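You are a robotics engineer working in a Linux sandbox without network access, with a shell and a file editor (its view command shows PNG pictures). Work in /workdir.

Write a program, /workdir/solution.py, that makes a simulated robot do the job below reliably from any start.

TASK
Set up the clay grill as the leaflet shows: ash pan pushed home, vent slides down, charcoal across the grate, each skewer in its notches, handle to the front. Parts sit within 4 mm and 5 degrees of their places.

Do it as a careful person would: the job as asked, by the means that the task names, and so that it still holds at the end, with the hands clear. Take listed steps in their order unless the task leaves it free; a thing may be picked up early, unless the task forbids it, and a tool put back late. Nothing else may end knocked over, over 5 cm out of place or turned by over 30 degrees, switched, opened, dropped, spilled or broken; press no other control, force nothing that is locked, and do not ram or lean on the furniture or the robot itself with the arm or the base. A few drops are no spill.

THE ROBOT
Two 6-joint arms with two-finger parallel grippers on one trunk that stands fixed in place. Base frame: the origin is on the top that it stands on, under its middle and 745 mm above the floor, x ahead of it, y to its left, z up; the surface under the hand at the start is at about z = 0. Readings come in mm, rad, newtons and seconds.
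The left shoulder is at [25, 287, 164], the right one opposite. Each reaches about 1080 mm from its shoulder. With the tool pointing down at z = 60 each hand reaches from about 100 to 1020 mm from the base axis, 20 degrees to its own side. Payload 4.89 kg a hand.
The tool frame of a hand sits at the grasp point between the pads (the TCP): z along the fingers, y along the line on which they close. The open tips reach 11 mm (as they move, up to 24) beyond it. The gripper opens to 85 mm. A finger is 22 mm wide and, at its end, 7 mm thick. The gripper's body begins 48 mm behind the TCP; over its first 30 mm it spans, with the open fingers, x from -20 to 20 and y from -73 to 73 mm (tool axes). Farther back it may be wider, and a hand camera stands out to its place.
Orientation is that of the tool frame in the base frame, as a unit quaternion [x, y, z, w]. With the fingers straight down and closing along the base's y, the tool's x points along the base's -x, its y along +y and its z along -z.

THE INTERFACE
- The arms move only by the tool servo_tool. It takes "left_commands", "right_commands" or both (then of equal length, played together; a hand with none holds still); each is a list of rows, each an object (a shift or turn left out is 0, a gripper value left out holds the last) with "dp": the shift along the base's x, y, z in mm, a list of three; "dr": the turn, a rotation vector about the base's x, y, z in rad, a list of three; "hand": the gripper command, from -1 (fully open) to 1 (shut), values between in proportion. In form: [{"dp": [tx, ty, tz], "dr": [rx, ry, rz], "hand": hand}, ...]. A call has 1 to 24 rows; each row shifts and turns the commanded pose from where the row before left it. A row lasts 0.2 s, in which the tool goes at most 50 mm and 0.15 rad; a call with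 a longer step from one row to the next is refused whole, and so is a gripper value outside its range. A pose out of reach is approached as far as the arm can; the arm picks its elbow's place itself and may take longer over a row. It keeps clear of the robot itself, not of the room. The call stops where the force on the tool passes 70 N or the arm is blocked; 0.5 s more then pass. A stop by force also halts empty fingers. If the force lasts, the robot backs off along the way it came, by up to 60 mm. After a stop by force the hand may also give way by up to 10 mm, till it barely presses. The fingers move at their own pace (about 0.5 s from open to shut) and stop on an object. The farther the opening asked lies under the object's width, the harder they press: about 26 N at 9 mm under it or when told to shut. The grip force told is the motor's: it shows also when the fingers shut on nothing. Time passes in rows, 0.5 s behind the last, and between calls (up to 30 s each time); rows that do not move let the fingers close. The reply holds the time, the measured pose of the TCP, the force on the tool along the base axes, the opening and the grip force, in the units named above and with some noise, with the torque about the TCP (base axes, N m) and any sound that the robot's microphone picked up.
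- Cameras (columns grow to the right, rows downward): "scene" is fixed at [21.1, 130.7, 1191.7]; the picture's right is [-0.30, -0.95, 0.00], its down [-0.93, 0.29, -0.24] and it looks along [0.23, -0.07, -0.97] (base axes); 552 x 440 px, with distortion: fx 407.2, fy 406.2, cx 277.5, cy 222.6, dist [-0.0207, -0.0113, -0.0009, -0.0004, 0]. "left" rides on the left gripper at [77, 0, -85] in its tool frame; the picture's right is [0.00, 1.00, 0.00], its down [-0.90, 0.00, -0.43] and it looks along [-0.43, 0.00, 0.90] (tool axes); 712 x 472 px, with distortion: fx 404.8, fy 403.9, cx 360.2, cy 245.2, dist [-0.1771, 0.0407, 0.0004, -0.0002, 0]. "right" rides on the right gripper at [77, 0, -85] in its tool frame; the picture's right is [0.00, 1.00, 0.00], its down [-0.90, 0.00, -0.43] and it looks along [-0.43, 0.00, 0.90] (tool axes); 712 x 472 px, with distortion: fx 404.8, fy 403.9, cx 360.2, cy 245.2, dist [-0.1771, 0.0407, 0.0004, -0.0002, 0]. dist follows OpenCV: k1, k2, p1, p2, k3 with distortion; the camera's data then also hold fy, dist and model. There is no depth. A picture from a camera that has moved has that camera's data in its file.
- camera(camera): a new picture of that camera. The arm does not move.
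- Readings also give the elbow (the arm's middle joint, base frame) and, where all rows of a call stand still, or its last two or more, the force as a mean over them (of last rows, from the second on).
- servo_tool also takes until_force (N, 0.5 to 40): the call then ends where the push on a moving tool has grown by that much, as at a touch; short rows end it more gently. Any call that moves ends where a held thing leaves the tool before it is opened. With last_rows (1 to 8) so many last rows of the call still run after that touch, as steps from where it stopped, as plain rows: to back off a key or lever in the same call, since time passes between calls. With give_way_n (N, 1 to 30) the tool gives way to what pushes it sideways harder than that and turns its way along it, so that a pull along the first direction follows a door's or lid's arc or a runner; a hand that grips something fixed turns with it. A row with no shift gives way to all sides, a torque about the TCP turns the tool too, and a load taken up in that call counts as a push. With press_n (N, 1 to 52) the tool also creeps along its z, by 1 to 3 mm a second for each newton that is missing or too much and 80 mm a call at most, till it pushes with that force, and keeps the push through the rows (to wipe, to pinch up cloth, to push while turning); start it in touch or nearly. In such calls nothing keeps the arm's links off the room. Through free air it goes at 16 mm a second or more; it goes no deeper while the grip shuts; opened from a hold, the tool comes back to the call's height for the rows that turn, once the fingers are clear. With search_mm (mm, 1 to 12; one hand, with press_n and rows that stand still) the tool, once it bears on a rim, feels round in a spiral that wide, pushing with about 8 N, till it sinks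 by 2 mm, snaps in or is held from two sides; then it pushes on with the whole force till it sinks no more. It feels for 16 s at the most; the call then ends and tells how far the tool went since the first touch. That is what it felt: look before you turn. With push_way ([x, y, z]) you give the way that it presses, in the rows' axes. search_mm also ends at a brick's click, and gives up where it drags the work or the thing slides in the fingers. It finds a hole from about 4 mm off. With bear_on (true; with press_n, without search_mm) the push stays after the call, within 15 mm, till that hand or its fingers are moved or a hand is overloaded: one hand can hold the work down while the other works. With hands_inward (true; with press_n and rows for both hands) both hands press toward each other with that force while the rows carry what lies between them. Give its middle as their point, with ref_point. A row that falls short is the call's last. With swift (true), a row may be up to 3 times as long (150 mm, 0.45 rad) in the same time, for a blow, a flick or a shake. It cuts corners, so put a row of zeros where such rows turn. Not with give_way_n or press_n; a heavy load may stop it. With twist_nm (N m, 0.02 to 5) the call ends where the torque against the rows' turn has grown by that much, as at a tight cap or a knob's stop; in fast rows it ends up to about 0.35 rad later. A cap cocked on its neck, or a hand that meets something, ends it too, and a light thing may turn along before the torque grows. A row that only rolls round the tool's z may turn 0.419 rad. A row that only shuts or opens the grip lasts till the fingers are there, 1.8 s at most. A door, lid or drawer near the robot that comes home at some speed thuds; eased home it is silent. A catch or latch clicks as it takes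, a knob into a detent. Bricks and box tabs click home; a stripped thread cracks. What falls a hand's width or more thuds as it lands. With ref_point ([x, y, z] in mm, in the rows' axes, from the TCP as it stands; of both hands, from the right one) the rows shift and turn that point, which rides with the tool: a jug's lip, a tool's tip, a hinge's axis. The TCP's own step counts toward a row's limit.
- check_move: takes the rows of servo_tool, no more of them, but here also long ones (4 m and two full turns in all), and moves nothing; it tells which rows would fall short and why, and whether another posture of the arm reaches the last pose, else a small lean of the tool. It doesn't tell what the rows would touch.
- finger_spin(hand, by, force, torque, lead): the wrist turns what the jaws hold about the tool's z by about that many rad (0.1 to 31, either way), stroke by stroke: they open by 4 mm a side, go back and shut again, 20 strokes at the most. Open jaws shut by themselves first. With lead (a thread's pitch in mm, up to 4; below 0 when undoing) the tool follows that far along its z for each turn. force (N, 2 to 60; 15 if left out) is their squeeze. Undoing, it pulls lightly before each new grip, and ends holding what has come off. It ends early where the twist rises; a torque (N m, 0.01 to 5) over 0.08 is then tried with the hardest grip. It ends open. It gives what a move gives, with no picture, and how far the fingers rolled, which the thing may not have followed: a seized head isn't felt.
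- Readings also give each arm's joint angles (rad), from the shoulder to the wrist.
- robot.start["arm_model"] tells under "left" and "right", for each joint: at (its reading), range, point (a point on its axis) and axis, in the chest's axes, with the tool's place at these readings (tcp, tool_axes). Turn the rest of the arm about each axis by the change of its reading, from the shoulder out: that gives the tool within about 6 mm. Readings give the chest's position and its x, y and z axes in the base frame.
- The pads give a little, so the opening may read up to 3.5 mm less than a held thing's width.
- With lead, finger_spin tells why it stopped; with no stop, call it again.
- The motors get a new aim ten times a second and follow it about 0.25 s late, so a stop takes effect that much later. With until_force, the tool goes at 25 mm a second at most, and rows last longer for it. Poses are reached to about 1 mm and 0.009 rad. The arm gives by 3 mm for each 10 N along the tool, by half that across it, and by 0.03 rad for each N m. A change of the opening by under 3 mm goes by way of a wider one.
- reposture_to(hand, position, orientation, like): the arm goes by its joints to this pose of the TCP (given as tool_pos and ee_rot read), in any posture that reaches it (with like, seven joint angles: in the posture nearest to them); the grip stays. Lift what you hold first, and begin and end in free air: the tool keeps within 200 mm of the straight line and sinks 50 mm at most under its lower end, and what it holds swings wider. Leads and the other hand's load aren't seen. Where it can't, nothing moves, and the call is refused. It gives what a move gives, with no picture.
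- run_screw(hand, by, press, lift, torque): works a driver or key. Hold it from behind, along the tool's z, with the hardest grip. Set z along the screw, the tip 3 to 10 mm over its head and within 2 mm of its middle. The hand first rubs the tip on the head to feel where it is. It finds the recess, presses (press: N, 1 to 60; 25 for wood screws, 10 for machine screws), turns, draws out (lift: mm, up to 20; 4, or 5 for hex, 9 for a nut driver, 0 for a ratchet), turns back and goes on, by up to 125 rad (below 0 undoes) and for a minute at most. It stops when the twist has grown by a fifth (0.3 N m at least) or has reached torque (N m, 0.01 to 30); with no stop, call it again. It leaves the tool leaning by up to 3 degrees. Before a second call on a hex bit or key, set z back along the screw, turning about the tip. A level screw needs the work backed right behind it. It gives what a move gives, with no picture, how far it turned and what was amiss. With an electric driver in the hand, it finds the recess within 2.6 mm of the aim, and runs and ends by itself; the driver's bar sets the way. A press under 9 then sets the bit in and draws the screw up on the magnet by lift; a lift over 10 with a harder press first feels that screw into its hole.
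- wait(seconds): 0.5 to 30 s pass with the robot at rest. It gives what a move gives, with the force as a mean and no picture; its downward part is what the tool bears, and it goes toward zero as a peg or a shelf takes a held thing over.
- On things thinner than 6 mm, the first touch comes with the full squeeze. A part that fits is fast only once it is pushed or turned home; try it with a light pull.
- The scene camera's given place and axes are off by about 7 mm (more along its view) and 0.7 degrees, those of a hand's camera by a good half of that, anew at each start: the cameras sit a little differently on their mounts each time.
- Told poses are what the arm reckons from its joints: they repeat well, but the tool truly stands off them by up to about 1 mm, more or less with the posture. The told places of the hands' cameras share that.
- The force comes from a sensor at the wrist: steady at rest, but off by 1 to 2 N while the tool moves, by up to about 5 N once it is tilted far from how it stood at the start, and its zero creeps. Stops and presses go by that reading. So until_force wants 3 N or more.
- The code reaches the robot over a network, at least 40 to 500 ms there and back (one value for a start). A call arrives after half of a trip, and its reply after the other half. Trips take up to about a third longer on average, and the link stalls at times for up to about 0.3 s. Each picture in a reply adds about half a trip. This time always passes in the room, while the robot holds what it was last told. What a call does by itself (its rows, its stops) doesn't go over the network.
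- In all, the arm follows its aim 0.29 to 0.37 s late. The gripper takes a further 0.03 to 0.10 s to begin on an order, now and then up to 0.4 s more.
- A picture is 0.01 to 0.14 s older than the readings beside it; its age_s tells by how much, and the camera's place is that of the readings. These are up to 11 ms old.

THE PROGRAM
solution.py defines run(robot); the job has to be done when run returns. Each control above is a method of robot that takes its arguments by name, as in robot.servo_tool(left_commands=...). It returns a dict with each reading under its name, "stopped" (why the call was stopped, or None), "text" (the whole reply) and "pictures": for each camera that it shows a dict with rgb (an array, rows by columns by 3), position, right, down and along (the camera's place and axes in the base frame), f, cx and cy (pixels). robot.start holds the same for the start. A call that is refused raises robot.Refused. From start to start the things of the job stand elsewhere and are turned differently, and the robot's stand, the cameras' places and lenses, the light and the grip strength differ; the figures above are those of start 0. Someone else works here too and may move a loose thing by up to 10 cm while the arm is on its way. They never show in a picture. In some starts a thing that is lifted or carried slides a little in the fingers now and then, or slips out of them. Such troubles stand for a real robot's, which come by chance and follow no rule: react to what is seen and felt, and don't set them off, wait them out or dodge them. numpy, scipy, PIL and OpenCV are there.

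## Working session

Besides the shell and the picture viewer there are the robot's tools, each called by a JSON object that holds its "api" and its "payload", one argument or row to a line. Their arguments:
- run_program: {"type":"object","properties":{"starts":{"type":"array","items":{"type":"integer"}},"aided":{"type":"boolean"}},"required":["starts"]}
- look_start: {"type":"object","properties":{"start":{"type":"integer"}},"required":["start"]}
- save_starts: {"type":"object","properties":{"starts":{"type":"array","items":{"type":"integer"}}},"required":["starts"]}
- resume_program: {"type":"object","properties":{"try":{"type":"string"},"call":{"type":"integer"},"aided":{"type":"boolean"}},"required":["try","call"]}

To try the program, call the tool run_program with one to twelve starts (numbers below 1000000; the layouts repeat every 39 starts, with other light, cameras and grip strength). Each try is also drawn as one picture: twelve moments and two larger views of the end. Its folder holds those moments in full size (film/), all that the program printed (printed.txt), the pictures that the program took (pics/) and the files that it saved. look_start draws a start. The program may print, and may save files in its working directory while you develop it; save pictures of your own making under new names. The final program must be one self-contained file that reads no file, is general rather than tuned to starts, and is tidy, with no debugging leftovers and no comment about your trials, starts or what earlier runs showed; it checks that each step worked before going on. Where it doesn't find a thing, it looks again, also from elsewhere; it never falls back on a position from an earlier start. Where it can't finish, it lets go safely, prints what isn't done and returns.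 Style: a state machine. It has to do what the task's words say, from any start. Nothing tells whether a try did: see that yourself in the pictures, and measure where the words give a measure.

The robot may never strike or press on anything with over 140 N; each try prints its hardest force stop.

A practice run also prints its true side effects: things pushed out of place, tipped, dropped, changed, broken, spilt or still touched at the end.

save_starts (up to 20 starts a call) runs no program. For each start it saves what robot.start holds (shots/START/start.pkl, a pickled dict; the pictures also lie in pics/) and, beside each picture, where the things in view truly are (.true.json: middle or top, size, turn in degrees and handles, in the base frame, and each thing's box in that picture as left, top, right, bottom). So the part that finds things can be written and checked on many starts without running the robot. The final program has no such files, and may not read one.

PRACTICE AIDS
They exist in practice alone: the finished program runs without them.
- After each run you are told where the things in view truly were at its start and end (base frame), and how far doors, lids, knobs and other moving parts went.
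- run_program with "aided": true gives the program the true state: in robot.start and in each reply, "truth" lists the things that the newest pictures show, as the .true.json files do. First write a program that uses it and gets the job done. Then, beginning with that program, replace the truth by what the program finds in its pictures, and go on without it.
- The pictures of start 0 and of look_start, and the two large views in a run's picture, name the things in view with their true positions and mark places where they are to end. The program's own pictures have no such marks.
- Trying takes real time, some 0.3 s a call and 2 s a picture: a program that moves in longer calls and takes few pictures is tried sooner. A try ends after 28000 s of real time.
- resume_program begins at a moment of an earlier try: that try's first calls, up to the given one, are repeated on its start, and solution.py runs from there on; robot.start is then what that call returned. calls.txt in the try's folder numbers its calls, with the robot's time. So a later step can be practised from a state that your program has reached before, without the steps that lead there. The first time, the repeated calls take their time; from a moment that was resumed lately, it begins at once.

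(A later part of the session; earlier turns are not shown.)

View /workdir/runs/050_start113/film.png

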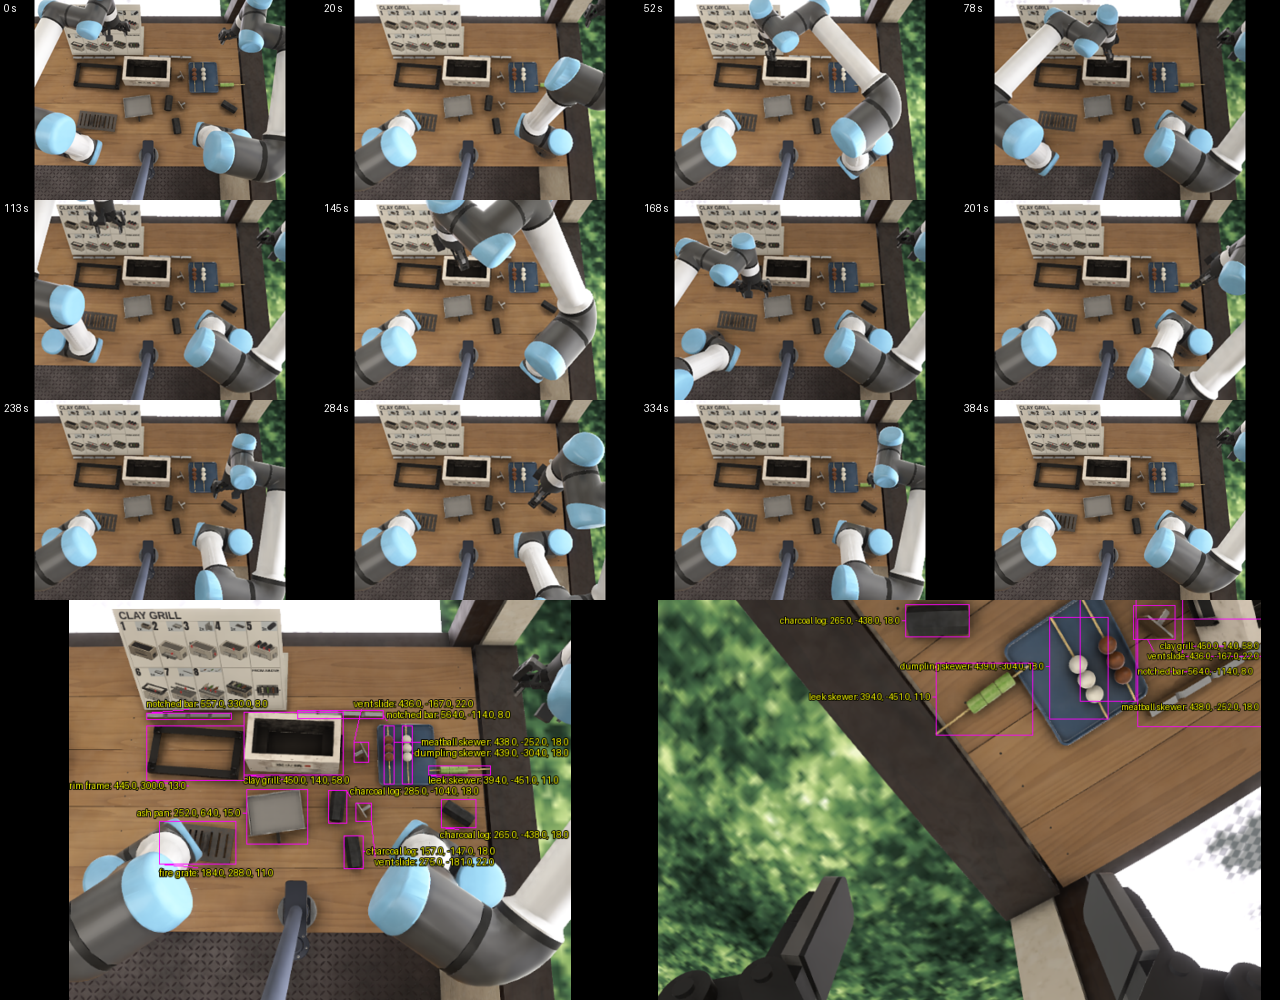

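```bash
cd /workdir; cat dev/src/50_vision.py
```

```text
# ----------------------------------------------------------------------------------------- seeing

CAMERA_MOUNT = shift(76.7, 0, -84.4) @ turn(Y, -math.asin(0.4302)) @ turn(Z, math.pi / 2)


class Placed:
    """A thing with its pose: in the base frame or, while a hand holds it, in the tool frame."""

    def __init__(self, shape, pose, held=False):
        self.shape, self.pose, self.held = shape, pose, held

    def solid(self):
        return self.shape.solid.at(self.pose)

    def balls(self):
        return moved_balls(self.pose, self.shape.balls)

    def sunk(self, solid):
        """How deep the thing and a solid reach into each other."""
        near, own = solid.near(self.balls(), 0), self.solid()
        points = np.r_[self.balls()[:, :3], own.poses[:, :3, 3]]
        return -min(near.distance(points).min(), own.distance(near.skin(11.0)).min(initial=0))

    def pivot(self):
        """The frame in which the pose is corrected."""
        return np.eye(4) if self.held else shift(*self.pose[:3, 3])

    def correct(self, step):
        self.pose = self.pivot() @ nudge(step) @ inverse(self.pivot()) @ self.pose


class View:
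    """A picture of a hand camera, with what of the robot stood in its way."""

    def __init__(self, picture, position, mount, gap, arms):
        self.rgb = cv2.GaussianBlur(picture["rgb"].astype(np.float32), (0, 0), 0.6)
        self.focus, self.centre = (picture["f"], picture["fy"]), (picture["cx"], picture["cy"])
        self.bend = picture["dist"][:4]
        axes = Rotation.from_matrix(np.c_[picture["right"], picture["down"], picture["along"]])
        self.tool = shift(*position)
        self.tool[:3, :3] = axes.as_matrix() @ CAMERA_MOUNT[:3, :3].T
        self.mount, self.gap = mount, gap
        self.fingers = (finger_pads(gap) + finger_mounts(gap)).at(self.tool)
        self.arms = arms
        self.colours = None
        streaks = cv2.blur(self.rgb.sum(2), (1, 5))[::3]
        self.grain = 1.5 * float(np.percentile(np.abs(streaks[:, 2:] - streaks[:, :-2]), 30)) + 0.1

    def camera(self):
        return self.tool @ self.mount.pose

    def eye(self):
        return self.camera()[:3, 3]

    def project(self, points):
        """The pixels of points, and which of them lie in the picture."""
        local = moved(inverse(self.camera()), points)
        x, y = local[:, :2].T / np.maximum(local[:, 2], 1.0)
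        k1, k2, p1, p2 = self.bend
        square = x * x + y * y
        scale = 1 + k1 * square + k2 * square ** 2
        bent = np.c_[x * scale + 2 * p1 * x * y + p2 * (square + 2 * x * x),
                     y * scale + 2 * p2 * x * y + p1 * (square + 2 * y * y)]
        pixels = bent * self.focus + self.centre
        size = np.array(self.rgb.shape[1::-1])
        return pixels, (local[:, 2] > 20) & (pixels > 3).all(1) & (pixels < size - 4).all(1)

    def hidden(self, points, solid):
        return (self.fingers.grown(1.5) + self.arms + solid).crossed(self.eye(), points)

    def colour_map(self):
        """Brightness, redness and greenness of each pixel against the table's wood."""
        if self.colours is None:
            level = np.log(self.rgb + 0.04 * np.percentile(self.rgb, 75))
            colours = level @ np.float32([[1 / 3, 1, -0.5], [1 / 3, 0, 1], [1 / 3, -1, -0.5]])
            some = colours[:300:3, ::3].reshape(-1, 3)
            warm = (some[:, 1] > 0.33) & (np.abs(some[:, 2]) < 0.2)
            self.colours = colours - np.median(some[warm] if warm.any() else some, axis=0)
        return self.colours


def sample(image, pixels):
    pixels = pixels.astype(np.float32)
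    return cv2.remap(image, pixels[..., 0], pixels[..., 1], cv2.INTER_LINEAR,
                     borderMode=cv2.BORDER_REPLICATE)


def tinted(colours, tint):
    """How far colours are of a tint, from 0 to 1."""
    low, high = np.array(TINTS[tint]).T
    off = np.maximum(low - colours, colours - high) / TINT_BLUR
    return (1 - off.max(-1)).clip(0, 1).astype(np.float32)


class Chart:
    """The pictures laid onto a level plane, each spot from the camera most nearly above it."""

    def __init__(self, views, area, height, cell, solid):
        (x0, x1), (y0, y1) = area
        self.cell = cell
        self.spots = np.dstack(np.meshgrid(np.arange(x0, x1, cell), np.arange(y0, y1, cell), [height]))
        size, thin = self.spots.shape[:2], max(1, round(7 / cell))
        coarse = self.spots[::thin, ::thin]
        self.colours, best = np.zeros((*size, 3), np.float32), np.zeros(size)
        for view in views:
            rays = coarse - view.eye()
            merit = -rays[..., 2] / np.linalg.norm(rays, axis=2) ** 2
            merit *= view.project(coarse.reshape(-1, 3))[1].reshape(merit.shape)
            merit[merit > 0] *= ~view.hidden(coarse[merit > 0], solid)
            merit = cv2.erode(merit, np.ones((2, 2)), anchor=(0, 0))
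            merit = merit.repeat(thin, 0).repeat(thin, 1)[:size[0], :size[1]]
            better = merit > best
            pixels = np.zeros((*size, 2))
            pixels[better] = view.project(self.spots[better])[0]
            self.colours[better] = sample(view.colour_map(), pixels)[better]
            best[better] = merit[better]
        self.seen = best > 0

    def share(self, tint):
        return np.where(self.seen, tinted(self.colours, tint), np.float32(0.25))

    def matches(self, look, symmetry, count):
        """The best places for a look, as pairs of score and pose."""
        reach = max(np.linalg.norm(np.array(solid.edges())[..., :2], axis=2).max() for *_, solid in look)
        ticks = np.arange(-math.ceil(reach / self.cell + 7), math.ceil(reach / self.cell + 8)) * self.cell
        plane = np.dstack(np.meshgrid(ticks, ticks, [0.0]))
        stencils = []
        for tint, weight, solid in look:
            flat = Solid(solid.poses, solid.halves + 999 * Z)
            distance = flat.distance(plane.reshape(-1, 3)).reshape(plane.shape[:2])
            inside = (0.5 - distance / self.cell).clip(0, 1)
            stencil = inside / inside.sum()
            if tint != "wood":
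                around = (distance > 1.5 * self.cell) & (distance < 6 * self.cell)
                stencil -= around / around.sum()
            stencils.append((self.share(tint), (weight * stencil).astype(np.float32)))
        steps = math.ceil(2 * math.pi / symmetry * reach / (2.2 * self.cell))
        best, yaws = np.full(self.seen.shape, -1, np.float32), np.zeros(self.seen.shape)
        middle = (len(ticks) // 2,) * 2
        for yaw in np.arange(steps) * 2 * math.pi / symmetry / steps:
            spin = cv2.getRotationMatrix2D(middle, -yaw / DEG, 1)
            score = sum(cv2.filter2D(share, -1, cv2.warpAffine(stencil, spin, stencil.shape))
                        for share, stencil in stencils)
            yaws[score > best] = yaw
            best = np.maximum(best, score)
        found = []
        for _ in range(count):
            row, column = np.unravel_index(best.argmax(), best.shape)
            found.append((float(best[row, column]), standing(*self.spots[row, column, :2], yaws[row, column])))
            cv2.circle(best, (int(column), int(row)), round(24 / self.cell), -1, -1)
        return found


class Trace:
    """How strong the picture's edges are across each edge mark of a thing, within a reach."""

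    STEP = 0.5

    def __init__(self, view, thing, solid, spread, reach):
        parent = view.tool if thing.held else np.eye(4)
        pose, eye = parent @ thing.pose, view.eye()
        rows = thing.shape.edges_seen(moved(inverse(pose), eye))
        points, ways = moved(pose, rows[:, :3]), rows[:, 3:6] @ pose[:3, :3].T
        pixels, keep = view.project(points)
        if thing.shape is not PADS:
            keep[keep] = ~view.hidden(points[keep], solid)
        rows, points, ways, pixels = rows[keep], points[keep], ways[keep], pixels[keep]
        along = view.project(points + ways)[0] - pixels
        self.weights = rows[:, 7] * (np.linalg.norm(along, axis=1) * rows[:, 6] / 4).clip(0, 1)
        along = unit(along)
        across = along[:, ::-1] * (-1, 1)
        pull = np.stack([((view.project(points + 0.1 * axis)[0] - pixels) * across).sum(1) / 0.1
                         for axis in (X, Y, Z)], axis=1)
        self.slopes = {}
        for item, frame, sign in ((thing, parent @ thing.pivot(), 1), (view.mount, view.tool @ view.mount.pivot(), -1)):
            moments = np.cross(points - frame[:3, 3], pull)
            self.slopes[item] = sign * np.c_[pull @ frame[:3, :3], moments @ frame[:3, :3]]
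        swing = np.linalg.norm(self.slopes[thing] * spread, axis=1).max(initial=0)
        self.reach = math.ceil(min(reach + 2.2 * swing, 90))
        self.pixels, self.across, self.vagueness = pixels, across, 1 + np.abs(rows[:, 8:9]) / 8
        if len(points):
            self.measure(view, along)

    def measure(self, view, along):
        """An edge counts as far as it stands out of the grain, and a mark as far as it lies in the light."""
        offsets = np.arange(-self.reach - 1.5, self.reach + 1.6, self.STEP)
        line = self.pixels[:, None] + offsets[:, None] * self.across[:, None]
        profile = sum(sample(view.rgb, line + step * along[:, None]) for step in np.linspace(-4.5, 4.5, 7)) / 7
        change = profile[:, 4:] - profile[:, :-4]
        level = uniform_filter1d(profile, 25, axis=1)[:, 2:-2] + 10
        shading = (change * unit(level)).sum(2)
        contrast = np.sqrt(shading ** 2 + 9 * ((change ** 2).sum(2) - shading ** 2).clip(0))
        before, middle, after = contrast[:, :-2], contrast[:, 1:-1], contrast[:, 2:]
        peak = (middle > before) & (middle >= after)
        fine = 0.5 * (before - after) / np.minimum(before - 2 * middle + after, -1e-6)
        self.places = offsets[3:-3] + self.STEP * fine * peak
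        faint = np.hypot(0.08 * np.linalg.norm(level[:, 1:-1], axis=2), 2.5 * view.grain)
        self.strength = peak * middle ** 4 / (middle ** 4 + faint ** 4)
        light = profile[:, np.abs(offsets) < 4].mean(2).max(1)
        self.light = light ** 2 / (light ** 2 + (10 * view.grain) ** 2)

    def scores(self, offsets, blur):
        """The edge strength met by each column of offsets."""
        width = 2 * round(blur / self.STEP) + 1
        table = uniform_filter1d(maximum_filter1d(self.strength, width, axis=1), width, axis=1)
        table[:, [0, -1]] = table.mean(1, keepdims=True)
        columns = ((offsets + self.reach) / self.STEP + 0.5).astype(int).clip(0, table.shape[1] - 1)
        return self.weights @ np.take_along_axis(table, columns, axis=1)

    def nearest(self, offsets, width):
        """For each mark, the way to the likeliest edge and how far it can be trusted.

        Shading makes the outline of a round thing vaguer than an edge.
        """
        misses = self.places - offsets[:, None]
        trust = self.strength * np.exp(-0.5 * (misses / width / self.vagueness) ** 2)
        best = trust.argmax(1)[:, None]
        return (np.take_along_axis(table, best, axis=1)[:, 0] for table in (misses, trust))


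def traces(views, thing, solid, spread=0.0, reach=5.0):
    found = [Trace(view, thing, solid, spread, reach) for view in views]
    return [trace for trace in found if trace.weights.sum() > 0.5]


def rough_fit(views, thing, solid, spread):
    """Moves a thing to where most of its edges are met, by a narrowing random search."""
    found = traces(views, thing, solid, spread)
    if not found:
        return
    random = np.random.default_rng(0)
    total = sum(trace.weights.sum() for trace in found)
    swing = max(trace.reach for trace in found) - 5
    best, scale = np.zeros((1, 6)), 1.1
    while True:
        steps = np.r_[best, best[random.integers(len(best), size=900)] + scale * random.normal(size=(900, 6))]
        steps *= spread > 0
        blur = max(0.7, 0.11 * scale * swing)
        score = sum(trace.scores(trace.slopes[thing] @ (steps * spread).T, blur) for trace in found)
        best = steps[np.argsort(0.004 * (steps ** 2).sum(1) - score / total)[:25]]
        if scale * swing < 1.5:
            break
        scale *= 0.45
    thing.correct(best[0] * spread)


def fine_fit(sights, spreads, widths=(1.6, 1.0)):
    """Adjusts poses and camera mounts, each within its spread, till the edges match."""
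    items = list(spreads)
    spread = np.concatenate([spreads[item] for item in items])
    done = np.zeros(len(spread))
    for width in widths:
        found = [trace for sight in sights for trace in traces(*sight, reach=2 + 2 * width)]
        slopes = [np.hstack([trace.slopes.get(item, np.zeros((len(trace.weights), 6))) for item in items])
                  * spread for trace in found]
        step = np.zeros(len(spread))
        for _ in range(5):
            stiffness, push = np.eye(len(spread)), -(done + step)
            for trace, slope in zip(found, slopes):
                misses, trust = trace.nearest(slope @ step, width)
                weighted = slope.T * trust * trace.weights
                stiffness, push = stiffness + weighted @ slope, push + weighted @ misses
            step += np.linalg.solve(stiffness, push)
        done += step
        for item, part in zip(items, (step * spread).reshape(-1, 6)):
            item.correct(part)


SURE = 0.7


class Support(namedtuple("Support", "share seen")):
    """The share of a thing's edge marks that the pictures bear out, and how many of them are in view."""

    def balance(self):
        """The marks that are borne out less those that are not."""
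        return self.seen * (2 * self.share - 1)


def support(views, thing, solid):
    """Marks that run one way can't show a shift along it, so the way that is least borne out counts most."""
    met, shown = np.zeros((2, 3, 3))
    for trace in traces(views, thing, solid):
        _, trust = trace.nearest(np.zeros(len(trace.weights)), 1.3)
        ways, trust = unit(trace.slopes[thing][:, :3]), (trust / 0.6).clip(0, 1)
        weights = trace.weights * trace.light
        met += ways.T * weights * trust @ ways
        shown += ways.T * weights @ ways
    share = met.trace() / (shown.trace() + 3)
    weakest = eigh(met + 2 * share * np.eye(3), shown + 2 * np.eye(3), eigvals_only=True)[0]
    return Support(0.3 * share + 0.7 * weakest, shown.trace())


def spread_of(sideways, spin, rise=0.0, tilt=0.0):
    return np.array([sideways, sideways, rise, tilt * DEG, tilt * DEG, spin * DEG])


def locate(views, thing, solid, spread):
    """Fits one thing to the pictures and returns its support."""
    rough_fit(views, thing, solid, spread)
    fine_fit([(views, thing, solid)], {thing: spread})
    return support(views, thing, solid)


def make_pads():
    tip, inner = tip_reach(FULL_GAP), FULL_GAP / 2
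    lines = [((11, side * y, tip - 34), (11, side * y, tip - 5)) for side in (-1, 1) for y in (inner, inner + 7)]
    lines += [((-7, side * inner, tip), (7, side * inner, tip)) for side in (-1, 1)]
    lines += [((-11, side * inner, tip - 30), (-11, side * inner, tip - 5)) for side in (-1, 1)]
    return Shape("finger pads", finger_pads(FULL_GAP), None, lines, outline=0, spacing=1.5)


PADS = make_pads()


def best_fit(views, thing, solid, spread, starts):
    """Fits a thing from each of some poses, keeps the best fit and returns its support."""
    fits = []
    for thing.pose in starts:
        fits.append((locate(views, thing, solid, spread), thing.pose))
    best, thing.pose = max(fits, key=lambda fit: fit[0].balance())
    return best


def refit(views, thing, solid, near, far, starts):
    """Fits a thing near where it is believed to be, unless a wider fit from other starts is clearly better."""
    first = locate(views, thing, solid, near)
    if first.share > 0.92 or not starts:
        return first
    rival = Placed(thing.shape, thing.pose, thing.held)
    second = best_fit(views, rival, solid, far, starts)
    if second.share < first.share + 0.1 or second.balance() < first.balance() + 0.14 * max(first.seen, second.seen):
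        return first
    thing.pose = rival.pose
    return second


def calibrate_by_pads(views):
    """Corrects the place of a camera on its hand by where it shows the open fingers."""
    pads, spread = Placed(PADS, np.eye(4), held=True), spread_of(2.5, 0, 4)
    best_fit(views[:2], pads, Solid(), spread, [shift(x, y) for x in range(-10, 11, 5) for y in range(-10, 11, 5)])
    best_fit(views, pads, Solid(), spread, [shift(*pads.pose[:2, 3], z) for z in range(-18, 19, 4)])
    views[0].mount.correct(np.r_[-pads.pose[:3, 3], 0, 0, 0])


def calibrate_by_grill(views, grill):
    """Corrects a camera's mount and the grill's pose together, and returns the grill's support."""
    pads = Placed(PADS, np.eye(4), held=True)
    rough_fit(views, grill, Solid(), spread_of(4, 2))
    spreads = {grill: spread_of(5, 2, 0.3), views[0].mount: spread_of(3, 0.5, 3, 0.5)}
    for widths in ((7, 7, 5, 4), (2.5, 1.6, 1, 1)):
        fine_fit([(views, grill, Solid()), (views[-1:], pads, Solid())], spreads, widths)
    return min(support([view], grill, Solid()).share for view in views[-2:])


def likely_places(views, shape, area, solid, count, level=0.0, least=0.45):
    """Where in an area and on a level the pictures have the look of a shape, as pairs of score and pose."""
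    height, cell, patches = shape.look
    symmetry = 2 if shape in SKEWERS else len(shape.turns)
    found = Chart(views, area, level + height, cell, solid).matches(patches, symmetry, count)
    flips = (0, math.pi) if shape in SKEWERS else (0,)
    return [(score, pose @ turn(Z, flip)) for score, pose in found if score > least for flip in flips]


def find_standing(views, shape, area, solid, count, ground):
    """Up to so many things of a shape that stand in an area beside a solid, the surest first."""
    cell = shape.look[1]
    spread = spread_of(1.3 * cell, 40 * cell / shape.radius + 0.5)
    found = []
    for score, pose in likely_places(views, shape, area, solid, count + 3):
        thing = Placed(shape, pose @ shift(z=ground(pose) + shape.height))
        share = locate(views, thing, solid, spread).share
        if share > SURE:
            found.append((score + 2 * share, thing))
    things = []
    for _, thing in sorted(found, key=lambda pair: -pair[0]):
        if thing.sunk(solid) < 3:
            things.append(thing)
            solid += thing.solid()
    return things[:count]


def settled(shape, pose, bed):
    """The pose in which a thing comes to rest when it is let down onto a solid and tips as far as it can."""
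    bed = bed.near(np.array([[*pose[:2, 3], 60, shape.radius + 80]]), 0)
    for _ in range(8):
        points = moved(pose, shape.skin[:, :3])
        middle = points.mean(0)
        plane = np.c_[np.ones(len(points)), (points - middle)[:, :2]]
        rise, *slope = linprog(X, -plane, points[:, 2] - bed.heights(points),
                               bounds=[(None, None), (-0.25, 0.25), (-0.25, 0.25)]).x
        pose = shift(*middle + rise * Z) @ turn(np.arctan([slope[1], -slope[0], 0]), 1) @ shift(*-middle) @ pose
        if math.hypot(*slope) < 0.02:
            break
    return pose


def tumbles(views, shape, area, solid):
    """Random poses where a part that topples easily may lie; the slimmer it is, the more it turns about an axis."""
    look, count = {SLIDE: (STEEL_LUMP, 600), BAR: (BAR, 100)}.get(shape, (None, 0))
    seeds = likely_places(views, look, area, solid, 3, 0, 0.3) if look else []
    random = np.random.default_rng(0)
    middle = shape.balls[:, :3].mean(0)
    squares = (shape.balls[:, :3] - middle) ** 2
    spins = 1600 / (squares.sum(1, keepdims=True) - squares).max(0)
    for score, seed in seeds:
        for _ in range(round(count * score ** 4 / sum(other ** 4 for other, _ in seeds))):
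            pose = shift(*random.normal(0, 6, 3)) @ seed @ shift(*middle)
            for axis in np.argsort(spins):
                pose = pose @ turn(np.eye(3)[axis], random.normal(0, spins[axis]))
            yield pose @ shift(*-middle)


def fits_from(views, shape, starts, solid, obstacle):
    """The fits of a shape from some rough poses that are borne out and clear of an obstacle, each with its merit."""
    spin = min(9, 400 / shape.radius)
    for start in starts:
        thing = Placed(shape, start)
        for scale in (1, 0.65, 0.65):
            fit = locate(views, thing, solid, scale * spread_of(5, spin, 2.7, spin / 2))
            if fit.share < 0.45:
                break
        if fit.share > SURE and fit.balance() > 15 and thing.sunk(obstacle) < 3.5:
            thing.pose = max((thing.pose @ roll for roll in shape.rolls), key=lambda pose: pose[2, 2])
            yield fit.balance(), thing


def at_rest(thing, bed):
    distance, angle = apart(thing.pose, settled(thing.shape, thing.pose, bed))
    return distance < 4 and angle < 10 * DEG


def front_shown(views, pose):
    """Whether the grill's side toward -y of a pose bears the red seal; None where none shows it."""
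    seal = moved(pose, [SEAL + (x, 0, z) for x in (-3, 0, 3) for z in (-3, 0, 3)])
    shares = []
    for view in views:
        pixels, inside = view.project(seal)
        facing = unit(view.eye() - seal[4]) @ -pose[:3, 1]
        if facing > 0.22 and inside.all() and not view.hidden(seal, Solid()).any():
            shares.append(tinted(sample(view.colour_map(), pixels[None]), "red").mean())
    return bool(max(shares) > 0.4) if shares else None


def station(eye, target, heading):
    """The tool pose with the camera at an eye, looking at a target, its fingers on one side."""
    along = unit(np.subtract(target, eye))
    right = unit(np.cross([math.cos(heading), math.sin(heading), 0], along))
    camera = shift(*eye)
    camera[:3, :3] = np.c_[right, np.cross(along, right), along]
    return camera @ inverse(CAMERA_MOUNT)
```

```bash
cd /workdir; sed -n 1,260p dev/src/70_job.py
```

```text
# ------------------------------------------------------------------------------ the state machine

PARTS = Counter([FRAME, PAN, GRATE, LOG, LOG, LOG, BAR, BAR, DISH, *SKEWERS, SLIDE, SLIDE])
WHOLE_TABLE = (0, 820), (-880, 680)
SURVEY = [(520, 30), (230, 30), (230, 330), (520, 330)], [(520, -570), (230, -570), (230, -270), (520, -270)]
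ALL_ROUND = (0, 0, 420), (-100, 0, 320), (50, 87, 320), (50, -87, 320)
ASLANT = -0.6, 0.6
HELD_FAST = np.array([0.8, 0.5, 0.2, 0.15 * DEG, 0.25 * DEG, 0.4 * DEG])
HELD_SLID = np.array([3.5, 0.8, 3.5, 0.4 * DEG, 4.5 * DEG, 1.0 * DEG])
SLIPS = [turn(Y, tip * DEG) @ shift(z=sink) for tip in (0, -9, 9, -20, 20) for sink in (0, 7)]
JOLTS = [shift(x, y, z) for x, y in ((0, 0), (8, 0), (-8, 0), (0, 8), (0, -8)) for z in (0, 9)]
MISTAKES = [turn(Z, math.pi), shift(20), shift(-20), shift(y=24), shift(y=-24)]
PROBES = (0, 0), (0, 0), (1.3, 0), (-1.3, 0), (0, 1.3), (0, -1.3)
LONGEST_PUSH = 42.0
PATIENCE = 30


def around(point, reach):
    return (point[0] - reach, point[0] + reach), (point[1] - reach, point[1] + reach)


class Job:
    """Each state is a method that does one thing, checks it and returns the next state."""

    def __init__(self, robot):
        self.robot = robot
        self.shop = Workshop(robot)
        self.planner = Planner(self.shop)
        self.views, self.leads, self.suspects, self.lookouts, self.disproved = [], [], [], [], []
        self.plan, self.tries, self.setbacks, self.pushed = None, 0, 0, 0.0
        self.rejected, self.doubts = Counter(), []
        self.surveyed = self.reviewed = False

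    def run(self):
        state = self.survey
        while state:
            try:
                state = state()
            except (Setback, self.robot.Refused) as trouble:
                print("Setback:", trouble)
                self.setbacks += 1
                if self.setbacks > PATIENCE + 3:
                    break
                state = self.recover
        undone = [goal.name for goal in GOALS if goal.name not in self.shop.seated or goal.name in self.doubts]
        print("Not done: " + ", ".join(undone) if undone else "The grill is set up.")

    # ---- getting to know the table

    def survey(self):
        """Pictures the whole table from above."""
        shop = self.shop
        self.views = [view for hand, spots in zip(shop.hands, SURVEY) for spot in spots
                      for view in shop.look_down(hand, *spot, 480)]
        if not all(self.views_of(hand) for hand in shop.hands):
            raise Setback("a hand finds no way over the table")
        return self.find_grill

    def views_of(self, hand):
        return [view for view in self.views if view.mount is hand.mount]

    def find_grill(self):
        """Finds the two tall things, so that the hands can come lower."""
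        shop = self.shop
        for hand in shop.hands:
            calibrate_by_pads(self.views_of(hand))
        shop.things = []
        area = WHOLE_TABLE
        for shape in (GRILL, LEAFLET):
            found = likely_places(self.views, shape, area, shop.solid(), 1)
            if not found:
                raise Setback(f"the {shape.name} is not to be seen")
            shop.things.append(Placed(shape, found[0][1]))
            x, y = found[0][1][:2, 3]
            area = (x - 150, x + 450), (y - 550, y + 600)
        shop.grill, shop.leaflet = shop.things
        shop.fence()
        return self.calibrate

    def calibrate(self):
        """Learns how each camera sits on its hand, from close views of the grill's rim."""
        shop, views = self.shop, list(self.views)
        for hand in shop.hands[::-1]:
            top, close = shop.grill.pose[:3, 3] + 115 * Z, []
            for heading, height in ((-1.3, 240), (0, 190), (1.3, 240)):
                way = np.array([math.cos(heading), math.sin(heading), 0])
                poses = [station(top - 40 * way + (height + more) * Z, top + 45 * way, heading) for more in (0, 60)]
                close += shop.look_from(hand, poses)
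            if calibrate_by_grill(self.views_of(hand) + close, shop.grill) < 0.7:
                raise Setback("the grill is not where it was seen")
            views += close
        locate(views, shop.leaflet, shop.grill.solid(), spread_of(3, 1))
        return self.find_front

    def find_front(self):
        """Tells the grill's front from its back by the seal over the slot."""
        shop, grill = self.shop, self.shop.grill
        if grill.pose[0, 1] < 0:
            grill.pose = grill.pose @ turn(Z, math.pi)
        front = front_shown(self.views, grill.pose)
        for far in (130, 190):
            if front is None:
                views = shop.look_near(moved(grill.pose, SEAL), [260 * Z - far * grill.pose[:3, 1]])
                front = front_shown(views, grill.pose)
        if front is None:
            raise Setback("the grill's near side is not to be seen")
        if not front:
            grill.pose = grill.pose @ turn(Z, math.pi)
        return self.find_parts

    def missing(self):
        return PARTS - Counter(thing.shape for thing in self.shop.things)

    def search(self, views, area):
        """Adds those of the missing parts to what is known that some views show standing in an area."""
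        shop, middle = self.shop, self.shop.grill.pose[1, 3]
        area = np.clip(area, [[0], [middle - 640]], [[850], [middle + 600]])
        for shape, count in self.missing().items() if views else ():
            for thing in find_standing(views, shape, area, shop.solid(), count, shop.ground):
                if all(apart(thing.pose, old.pose)[0] > 12 for old in self.disproved if old.shape is shape):
                    shop.things.append(thing)

    def plan_sweep(self):
        """Lists the spots from above which the cameras see all of the table, ever more closely."""
        middle = self.shop.grill.pose[1, 3]
        self.lookouts = [(hand, x, middle + hand.arm.side * far, height)
                         for height in (480, 400, 330) for hand in self.shop.hands
                         for far in np.arange(0.3 * height, 560, 0.6 * height)
                         for x in np.arange(220, 700, 0.55 * height)]

    def find_parts(self):
        """Looks for the parts in the survey's views, together and one by one."""
        self.search(self.views, around(self.shop.grill.pose[:2, 3], 700))
        for view in self.views:
            self.search([view], around(view.eye(), 300))
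        self.surveyed = True
        self.plan_sweep()
        return self.take_stock

    def take_stock(self):
        """Where a part is missing, looks first where it was lost and then all over the table."""
        self.leads = [lead for lead in self.leads if lead.shape in self.missing()]
        if self.leads:
            return self.inspect
        if self.suspects:
            return self.second_look
        if self.lookouts and set(self.missing()) - {DISH}:
            return self.sweep
        self.shop.fence()
        return self.choose

    def sweep(self):
        for view in self.shop.look_down(*self.lookouts.pop(0)):
            self.search([view], around(view.eye(), 300))
        return self.take_stock

    def lose(self, thing):
        if thing in self.shop.things:
            self.shop.remove(thing)
        self.leads.append(thing)
        self.plan_sweep()

    def inspect(self):
        """Looks from all round at the place where a part was lost, and at what it may have struck."""
        shop, lead = self.shop, self.leads.pop()
        spot = lead.pose[:3, 3] * (1, 1, 0)
        views, area = shop.look_near(spot, ALL_ROUND), around(spot, 220)
        shop.follow_grill(views, 2)
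        self.recheck(views, spot)
        self.search(views, area)
        for shape in self.missing() if views else ():
            shop.things += self.hunt(views, shape, area, lead)
        return self.take_stock

    def hunt(self, views, shape, area, lead):
        """A part that has toppled, lies on others or is stuck on its way in, as a list of one or none."""
        shop = self.shop
        solid, bed = shop.solid(), shop.bed()
        seeds = [pose for level in (0, 64, 118) for _, pose in likely_places(views, shape, area, solid, 3, level, 0.3)]
        seeds += [standing(*lead.pose[:2, 3], yaw_of(lead.pose)), *tumbles(views, shape, area, solid)]
        fallen = [settled(shape, seed, bed) for seed in seeds]
        stuck = [pose for goal in GOALS if goal.shape is shape and goal.name not in shop.seated
                 for pose in stepwise(entry_poses(goal, shop.base(goal)), 10)]
        found = [*fits_from(views, shape, fallen, solid, shop.room()),
                 *fits_from(views, shape, stuck, solid, shop.room(shop.grill, *shop.all(FRAME)))]
        found.sort(key=lambda pair: pair[0] * (1 if at_rest(pair[1], bed) else 0.6))
        return [thing for _, thing in found[-1:]]

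    def recheck(self, views, spot):
        """Measures the loose parts near a spot anew, and the seated ones."""
        shop = self.shop
        for thing in shop.loose(*GRIPS):
            if thing.solid().distance(spot[None])[0] < 150:
                self.measure(views, thing, shop.solid(thing), 2.5)
        self.audit(views, GOALS)

    def audit(self, views, goals):
        """Notes those of some goals whose seated parts seem out of place."""
        for goal in goals:
            if goal.name in self.shop.seated and goal.name not in self.doubts:
                pose, (share, seen), flaw = self.reassess(views, goal)
                if seen > 8 and (flaw if share > 0.6 else not self.shop.covered(goal)):
                    self.suspects.append((goal, pose))

    def reassess(self, views, goal):
        """Where some views show a seated part: its pose, the support for that and what is wrong with it."""
        thing = self.shop.seated[goal.name]
        copy = Placed(thing.shape, thing.pose)
        fit = self.gauge(views, copy, self.shop.solid(thing))
        return copy.pose, fit, self.flaw(copy, goal, 2.2 if self.shop.covered(goal) else 1.2)

    def second_look(self):
        """Looks closely at a seated part that seemed out of place; it counts as loose if that is borne out."""
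        shop, (goal, seemed) = self.shop, self.suspects.pop(0)
        thing = shop.seated.get(goal.name)
        if thing:
            views = shop.look_into(goal, ASLANT)
            shop.follow_grill(views, 2)
            pose, (share, seen), flaw = self.reassess(views, goal)
            if seen > 30 and share < 0.45:
                self.lose(thing)
            elif flaw and share > SURE + 0.1 * shop.covered(goal) and apart(pose, seemed)[0] < 3:
                print("Moved:", flaw)
                thing.pose = pose
                shop.unseat(thing)
        return self.take_stock

    # ---- putting one part in its place

    def choose(self):
        """Plans the next move toward the leaflet's first open step."""
        shop = self.shop
        goal = next((goal for goal in GOALS if goal.name not in shop.seated), None)
        if goal is None:
            return self.finish if self.reviewed else self.review
        if goal.shape is PAN and self.pushed < LONGEST_PUSH and self.planner.push_needed()[1]:
            return self.make_room
        place = (shop.base(goal) @ goal.place)[:3, 3]
        almost = [thing for thing in shop.loose(goal.shape) if math.dist(thing.pose[:3, 3], place) < 12]
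        if almost and not self.flaw(almost[0], goal):
            shop.seated[goal.name] = almost[0]
            return self.choose
        self.plan = None if almost and self.rejected[goal.name] > 3 else self.planner.next_move(goal)
        self.tries, self.reviewed = 0, False
        if self.plan:
            return self.approach
        if almost:
            shop.seated[goal.name] = almost[0]
            self.doubts.append(goal.name)
            return self.choose
        print(f"There is no way to bring the {goal.name} to its place." if shop.loose(goal.shape)
              else f"The {goal.name} is not to be seen.")
        return self.finish

    def make_room(self):
        """Pushes the leaflet a little to the side, where it stands in the ash pan's way."""
        shop, leaflet = self.shop, self.shop.leaflet
        side, far = self.planner.push_needed()
```

```bash
cd /workdir; grep -n "LEAFLET\|leaflet" dev/src/*.py | cut -c1-200; sed -n '/^def make_leaflet/,/^$/p' dev/src/20_shapes.py; grep -n "TINTS" -A16 dev/src/20_shapes.py | head -50; cat dev/rlib.py; cat dev/vlib.py | head -60
```

```text
dev/src/10_geometry.py:1:"""Sets up the clay grill as its leaflet shows.
dev/src/10_geometry.py:4:pictures. A state machine then takes the leaflet's steps in order. For each part it plans a
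dev/src/20_shapes.py:102:def make_leaflet():
dev/src/20_shapes.py:111:    return Shape("leaflet", solid, look, sheet + borders, outline=0, spacing=6)
dev/src/20_shapes.py:186:GRILL, LEAFLET, DISH, PAN, SLIDE = make_grill(), make_leaflet(), make_dish(), make_pan(), make_slide()
dev/src/60_workshop.py:16:        self.grill, self.leaflet = None, None
dev/src/60_workshop.py:44:        return self.solid(self.leaflet, *without) + union(dish.solid() for dish in self.all(DISH))
dev/src/60_workshop.py:55:        back = self.leaflet.balls()[:, 0].max() - 30
dev/src/62_plan.py:72:# The shut fingers beside the leaflet's left or right edge, half way up.
dev/src/62_plan.py:74:PUSHES = {side: grips_at(LEAFLET, (side * (223.5 + PUSH_GAP), -1, 125), 90, (-35, -25, -15), 0, spare=(0,))
dev/src/62_plan.py:109:# The leaflet's steps in order. Places are in the grill's frame: x to the right from its front, y back.
dev/src/62_plan.py:303:        """The side from which the leaflet has to be pushed to leave the ash pan's lane, and how far."""
dev/src/62_plan.py:304:        grill, leaflet = self.shop.grill, self.shop.leaflet
dev/src/62_plan.py:305:        side = math.copysign(1, moved(inverse(leaflet.pose), grill.pose[:3, 3])[0])
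dev/src/62_plan.py:306:        lane = LANES[PAN].at(inverse(leaflet.pose) @ grill.pose)
dev/src/62_plan.py:308:                           if lane.gap(moved_balls(shift(-side * far), LEAFLET.balls)) > 0), 60)
dev/src/70_job.py:71:        for shape in (GRILL, LEAFLET):
dev/src/70_job.py:78:        shop.grill, shop.leaflet = shop.things
dev/src/70_job.py:94:        locate(views, shop.leaflet, shop.grill.solid(), spread_of(3, 1))
dev/src/70_job.py:233:        """Plans the next move toward the leaflet's first open step."""
dev/src/70_job.py:258:        """Pushes the leaflet a little to the side, where it stands in the ash pan's way."""
dev/src/70_job.py:259:        shop, leaflet = self.shop, self.shop.leaflet
dev/src/70_job.py:263:        edge = moved(leaflet.pose, (side * 210, 0, 130))
dev/src/70_job.py:266:            start, end = (leaflet.pose @ shift(-side * way) @ push.tool for way in (0, PUSH_GAP + far))
dev/src/70_job.py:267:            if Space(hand.arm, shop.room(leaflet), None, [0]).least([start, end]) < 5:
dev/src/70_job.py:271:                hand.feel_to([start], 15, "the leaflet's edge")
dev/src/70_job.py:273:                leaflet.pose = leaflet.pose @ shift(-side * max(0, apart(start, hand.pose)[0] - PUSH_GAP))
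dev/src/70_job.py:276:                views = shop.look_near(edge, [leaflet.pose[:3, :3] @ (0, far, 300) for far in (-60, -200)])
dev/src/70_job.py:277:                locate(views, leaflet, shop.solid(leaflet), spread_of(3, 2))
def make_leaflet():
    foot, top, back = (0, -96.5, 0), (0, 96.5, 265), (0, 96.5, 0)
    solid = beam(foot, top, 210, 1) + beam(foot, back, 210, 1) + beam(top, back, 210, 1)
    corners, beside = (box(x, (-96.5, -60), 1) + box(-x, (-96.5, -60), 1)
                       for x in np.array([(170, 210), (220, 250)]))
    look = 12, 5, [("paper", 0.6, box(210, (-96.5, -70), 1)), ("paper", 0.3, corners),
                   ("wood", 0.4, box(210, (-118, -104), 1)), ("wood", 0.3, beside)]
    sheet = loop([(-210, -96.5, 1.5), (210, -96.5, 1.5), (210, 94.5, 264), (-210, 94.5, 264)])
    borders = [((x, -96.5, 1.5), (x, 94.5, 264)) for x in (-199, 199)]
    return Shape("leaflet", solid, look, sheet + borders, outline=0, spacing=6)

6:TINTS = {
7-    "white": ((0.45, 9), (-0.8, -0.35), (-0.15, 0.1)),
8-    "paper": ((-0.2, 0.8), (-0.7, -0.3), (-0.15, 0.1)),
9-    "steel": ((-0.3, 0.8), (-0.8, -0.42), (-0.15, 0.1)),
10-    "iron": ((-0.7, -0.05), (-0.8, -0.33), (-0.15, 0.1)),
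11-    "black": ((-9, -0.55), (-1.0, -0.22), (-0.2, 0.1)),
12-    "blue": ((-0.8, 0.5), (-9, -0.85), (-0.2, 0.1)),
13-    "green": ((-0.3, 9), (-0.6, 0.0), (0.19, 9)),
14-    "brown": ((-0.7, 0.3), (0.19, 9), (-0.3, 0.0)),
15-    "red": ((-9, 9), (0.1, 9), (-9, -0.2)),
16-    "wood": ((-0.55, 0.4), (-0.15, 0.15), (-0.08, 0.08)),
17-}
18-TINT_BLUR = np.array([0.2, 0.15, 0.08])
19-
20-
21-def loop(points):
22-    return list(zip(points, points[1:] + points[:1]))
from vlib import *
SH={s.name:s for s in NAMES.values()}
def rview(run,n):
    f=glob.glob(f'/workdir/runs/{run}/v{n:03}.pkl')[0];d=pickle.load(open(f,'rb'))
    pic=dict(d['pic']);pic['rgb']=cv2.imdecode(pic['rgb'],1)
    v=View(pic,d['tool'][:3,3],Placed(None,d['mount']),d['gap'],Solid(*d['arms']));v.d=d;v.hand=d['hand'];v.n=n
    v.things=[Placed(SH[a],b,c) for a,b,c in d['things']]
    v.truth=[Placed(NAMES[t['name']],true_pose(t)) for t in d['truth'] if t['name'] in NAMES]
    return v
def montage(ims,cols,out='/workdir/dev/a.png'):
    while len(ims)%cols: ims.append(np.zeros_like(ims[0]))
    cv2.imwrite(out,np.vstack([np.hstack(ims[i:i+cols]) for i in range(0,len(ims),cols)]))
if __name__=='__main__':
    run=sys.argv[1];mode=sys.argv[2];ns=list(map(int,sys.argv[3:]));ims=[]
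    for n in ns:
        v=rview(run,n);im=overlay(v,[t for t in {'t':v.truth,'b':v.things,'n':[]}[mode] if t.shape is not LEAFLET],1.0 if len(ns)<7 else 0.7)
        cv2.putText(im,f"{n} {v.d['state']} {v.hand}",(5,20),0,0.6,(0,255,255),2);ims.append(im)
    montage(ims,1 if len(ns)==1 else 2 if len(ns)<7 else 3)
def survey_views(run,upto=14):
    V=[rview(run,n) for n in range(1,upto+1)];M={}
    for n in range(upto+1,60):
        d=pickle.load(open(f'/workdir/runs/{run}/v{n:03}.pkl','rb'));M.setdefault(d['hand'],Placed(None,d['mount']))
        if len(M)==2: break
    for v in V: v.mount=M.get(v.hand,v.mount)
    return V
import pickle,glob,time,sys
from sol import *
np.set_printoptions(precision=2,suppress=True,linewidth=170)
NAMES={'clay grill':GRILL,'ash pan':PAN,'fire grate':GRATE,'charcoal log':LOG,'rim frame':FRAME,'notched bar':BAR,'vent slide':SLIDE,'dumpling skewer':DUMPLING,'leek skewer':LEEK,'meatball skewer':MEATBALL,'square dish':DISH,'leaflet':LEAFLET}
def true_pose(t):
    s=NAMES[t['name']];P=standing(*t['centre'][:2],t['yaw']*DEG,t['foot_top_z'][0]+s.height)
    return P@shift(y=16.5) if 'skewer' in t['name'] else P
def load(f):
    d=pickle.load(open(f,'rb'));K={h:Linkage(d['start'],h) for h in('left','right')}
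    M={h:Placed(None,CAMERA_MOUNT) for h in K};V=[]
    for p in d['pics']:
        v=View(p['pic'],p['tool'][:3,3],M[p['hand']],p['gap'],union(K[h].solid(p['joints'][h]) for h in K)+box(45,45,(0,1200)))
        v.tag,v.hand=p['tag'],p['hand'];V.append(v)
    T=[Placed(NAMES[t['name']],true_pose(t)) for t in d['truth'] if t['name'] in NAMES]
    return V,M,T
def overlay(v,things,sc=1.0,crop=None,gamma=0.7):
    im=v.rgb[:,:,::-1];im=(255*(im/np.percentile(im,99.5)).clip(0,1)**gamma).astype(np.uint8);im=cv2.resize(im,None,fx=sc,fy=sc,interpolation=cv2.INTER_CUBIC)
    for t in things:
        for tr in traces([v],t,union(o.solid() for o in things if o is not t and not o.held)):
            m,trust=tr.nearest(np.zeros(len(tr.weights)),1.3)
            for u,k in zip((tr.pixels+0.5)*sc-0.5,trust): cv2.circle(im,(int(round(u[0])),int(round(u[1]))),1 if sc>1.4 else 0,(0,255,0) if k>0.35 else (0,0,255),-1)
    im=im[::-1,::-1]
    if crop: im=im[int(crop[1]*sc):int(crop[3]*sc),int(crop[0]*sc):int(crop[2]*sc)]
    return im.copy()
def err(t,ref):
    best=None
    for S in t.shape.turns:
        d,r=difference(ref.pose,t.pose@S)
        if best is None or np.linalg.norm(r)<np.linalg.norm(best[1]): best=(d,r)
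    return np.r_[best[0],best[1]/DEG]
def calibrate(V,M,g0):
    G={}
    for h in M:
        W=[v for v in V if v.hand==h];pads=Placed(PADS,np.eye(4),True)
        rough_fit(W[:3],pads,Solid(),np.array([2.5,2.5,3,0,0,0]));M[h].correct(np.r_[-pads.pose[:3,3],0,0,0]);pads.pose=np.eye(4)
        g=Placed(GRILL,g0.pose);rough_fit(W,g,Solid(),spread_of(4,2))
        fine_fit([(W,g,Solid()),(W[-1:],pads,Solid())],{g:spread_of(5,2,0.3),M[h]:spread_of(3,.4,3,.4)},(4,2.5,1.6,1,1))
        G[h]=g
    return G
def edge_offsets(items,width=2.0,show=10):
    """items: (views,thing,solid); per straight edge (folded by symmetry) the offset in mm in the thing's frame"""
    acc={}
    for W,t,solid in items:
        for v in W:
            for tr in traces([v],t,solid,1e-9):
                m,k=tr.nearest(np.zeros(len(tr.weights)),width)
                S=tr.slopes[t][:,:3]@t.pose[:3,:3]
                for row,s,mi,ki,w in zip(tr.rows,S,m,k,tr.weights):
                    ax=np.abs(row[3:6]).argmax();p=row[:3].copy();sg=np.where(p<0,-1,1)
                    if row[8]!=0: continue
                    if len(t.shape.turns)==1 and t.shape is not PADS:
                        sg[{PAN:1,SLIDE:0}.get(t.shape,1)]=1
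                    if t.shape is PADS: sg[0]=sg[2]=1
                    p=p*sg;p[ax]=np.nan
                    acc.setdefault(tuple('.' if np.isnan(x) else round(float(x),1) for x in p),[]).append([*(s*sg),mi,ki*w,w])
    for key,A in sorted(acc.items(),key=lambda kv:-len(kv[1]))[:show]:
        A=np.array(A);S=A[:,:3].copy();S[:,key.index('.')]=0;w=A[:,4]
        x=np.zeros(3)
        for _ in range(5):
            ww=w/(1+((A[:,3]-S@x)/0.6)**2);x=np.linalg.solve(S.T@(S*ww[:,None])+np.eye(3)*3,S.T@(ww*A[:,3]))
```

```bash
cd /workdir/dev; python3 rlib.py 050_start113 n 1 2 3 4 5 6 7 8 9 10 11 12 2>&1 | tail -3; grep -h "leaflet s=" ../runs/0[3-5]*/log.txt | cut -c1-200 | awk '{for(i=1;i<=NF;i++) if($i ~ /^s=/) print $i}' | sort | uniq -c | head -60
```

```text
      2 s=0.13
      1 s=0.41
      2 s=0.43
      1 s=0.46
      1 s=0.47
      3 s=0.49
      4 s=0.50
      6 s=0.51
      3 s=0.52
      7 s=0.53
      2 s=0.54
      5 s=0.55
      2 s=0.56
      5 s=0.57
      6 s=0.58
      5 s=0.59
      4 s=0.60
      5 s=0.61
      4 s=0.62
      1 s=0.64
      1 s=0.65
      1 s=0.66
      2 s=0.67
      1 s=0.69
      1 s=0.71
```

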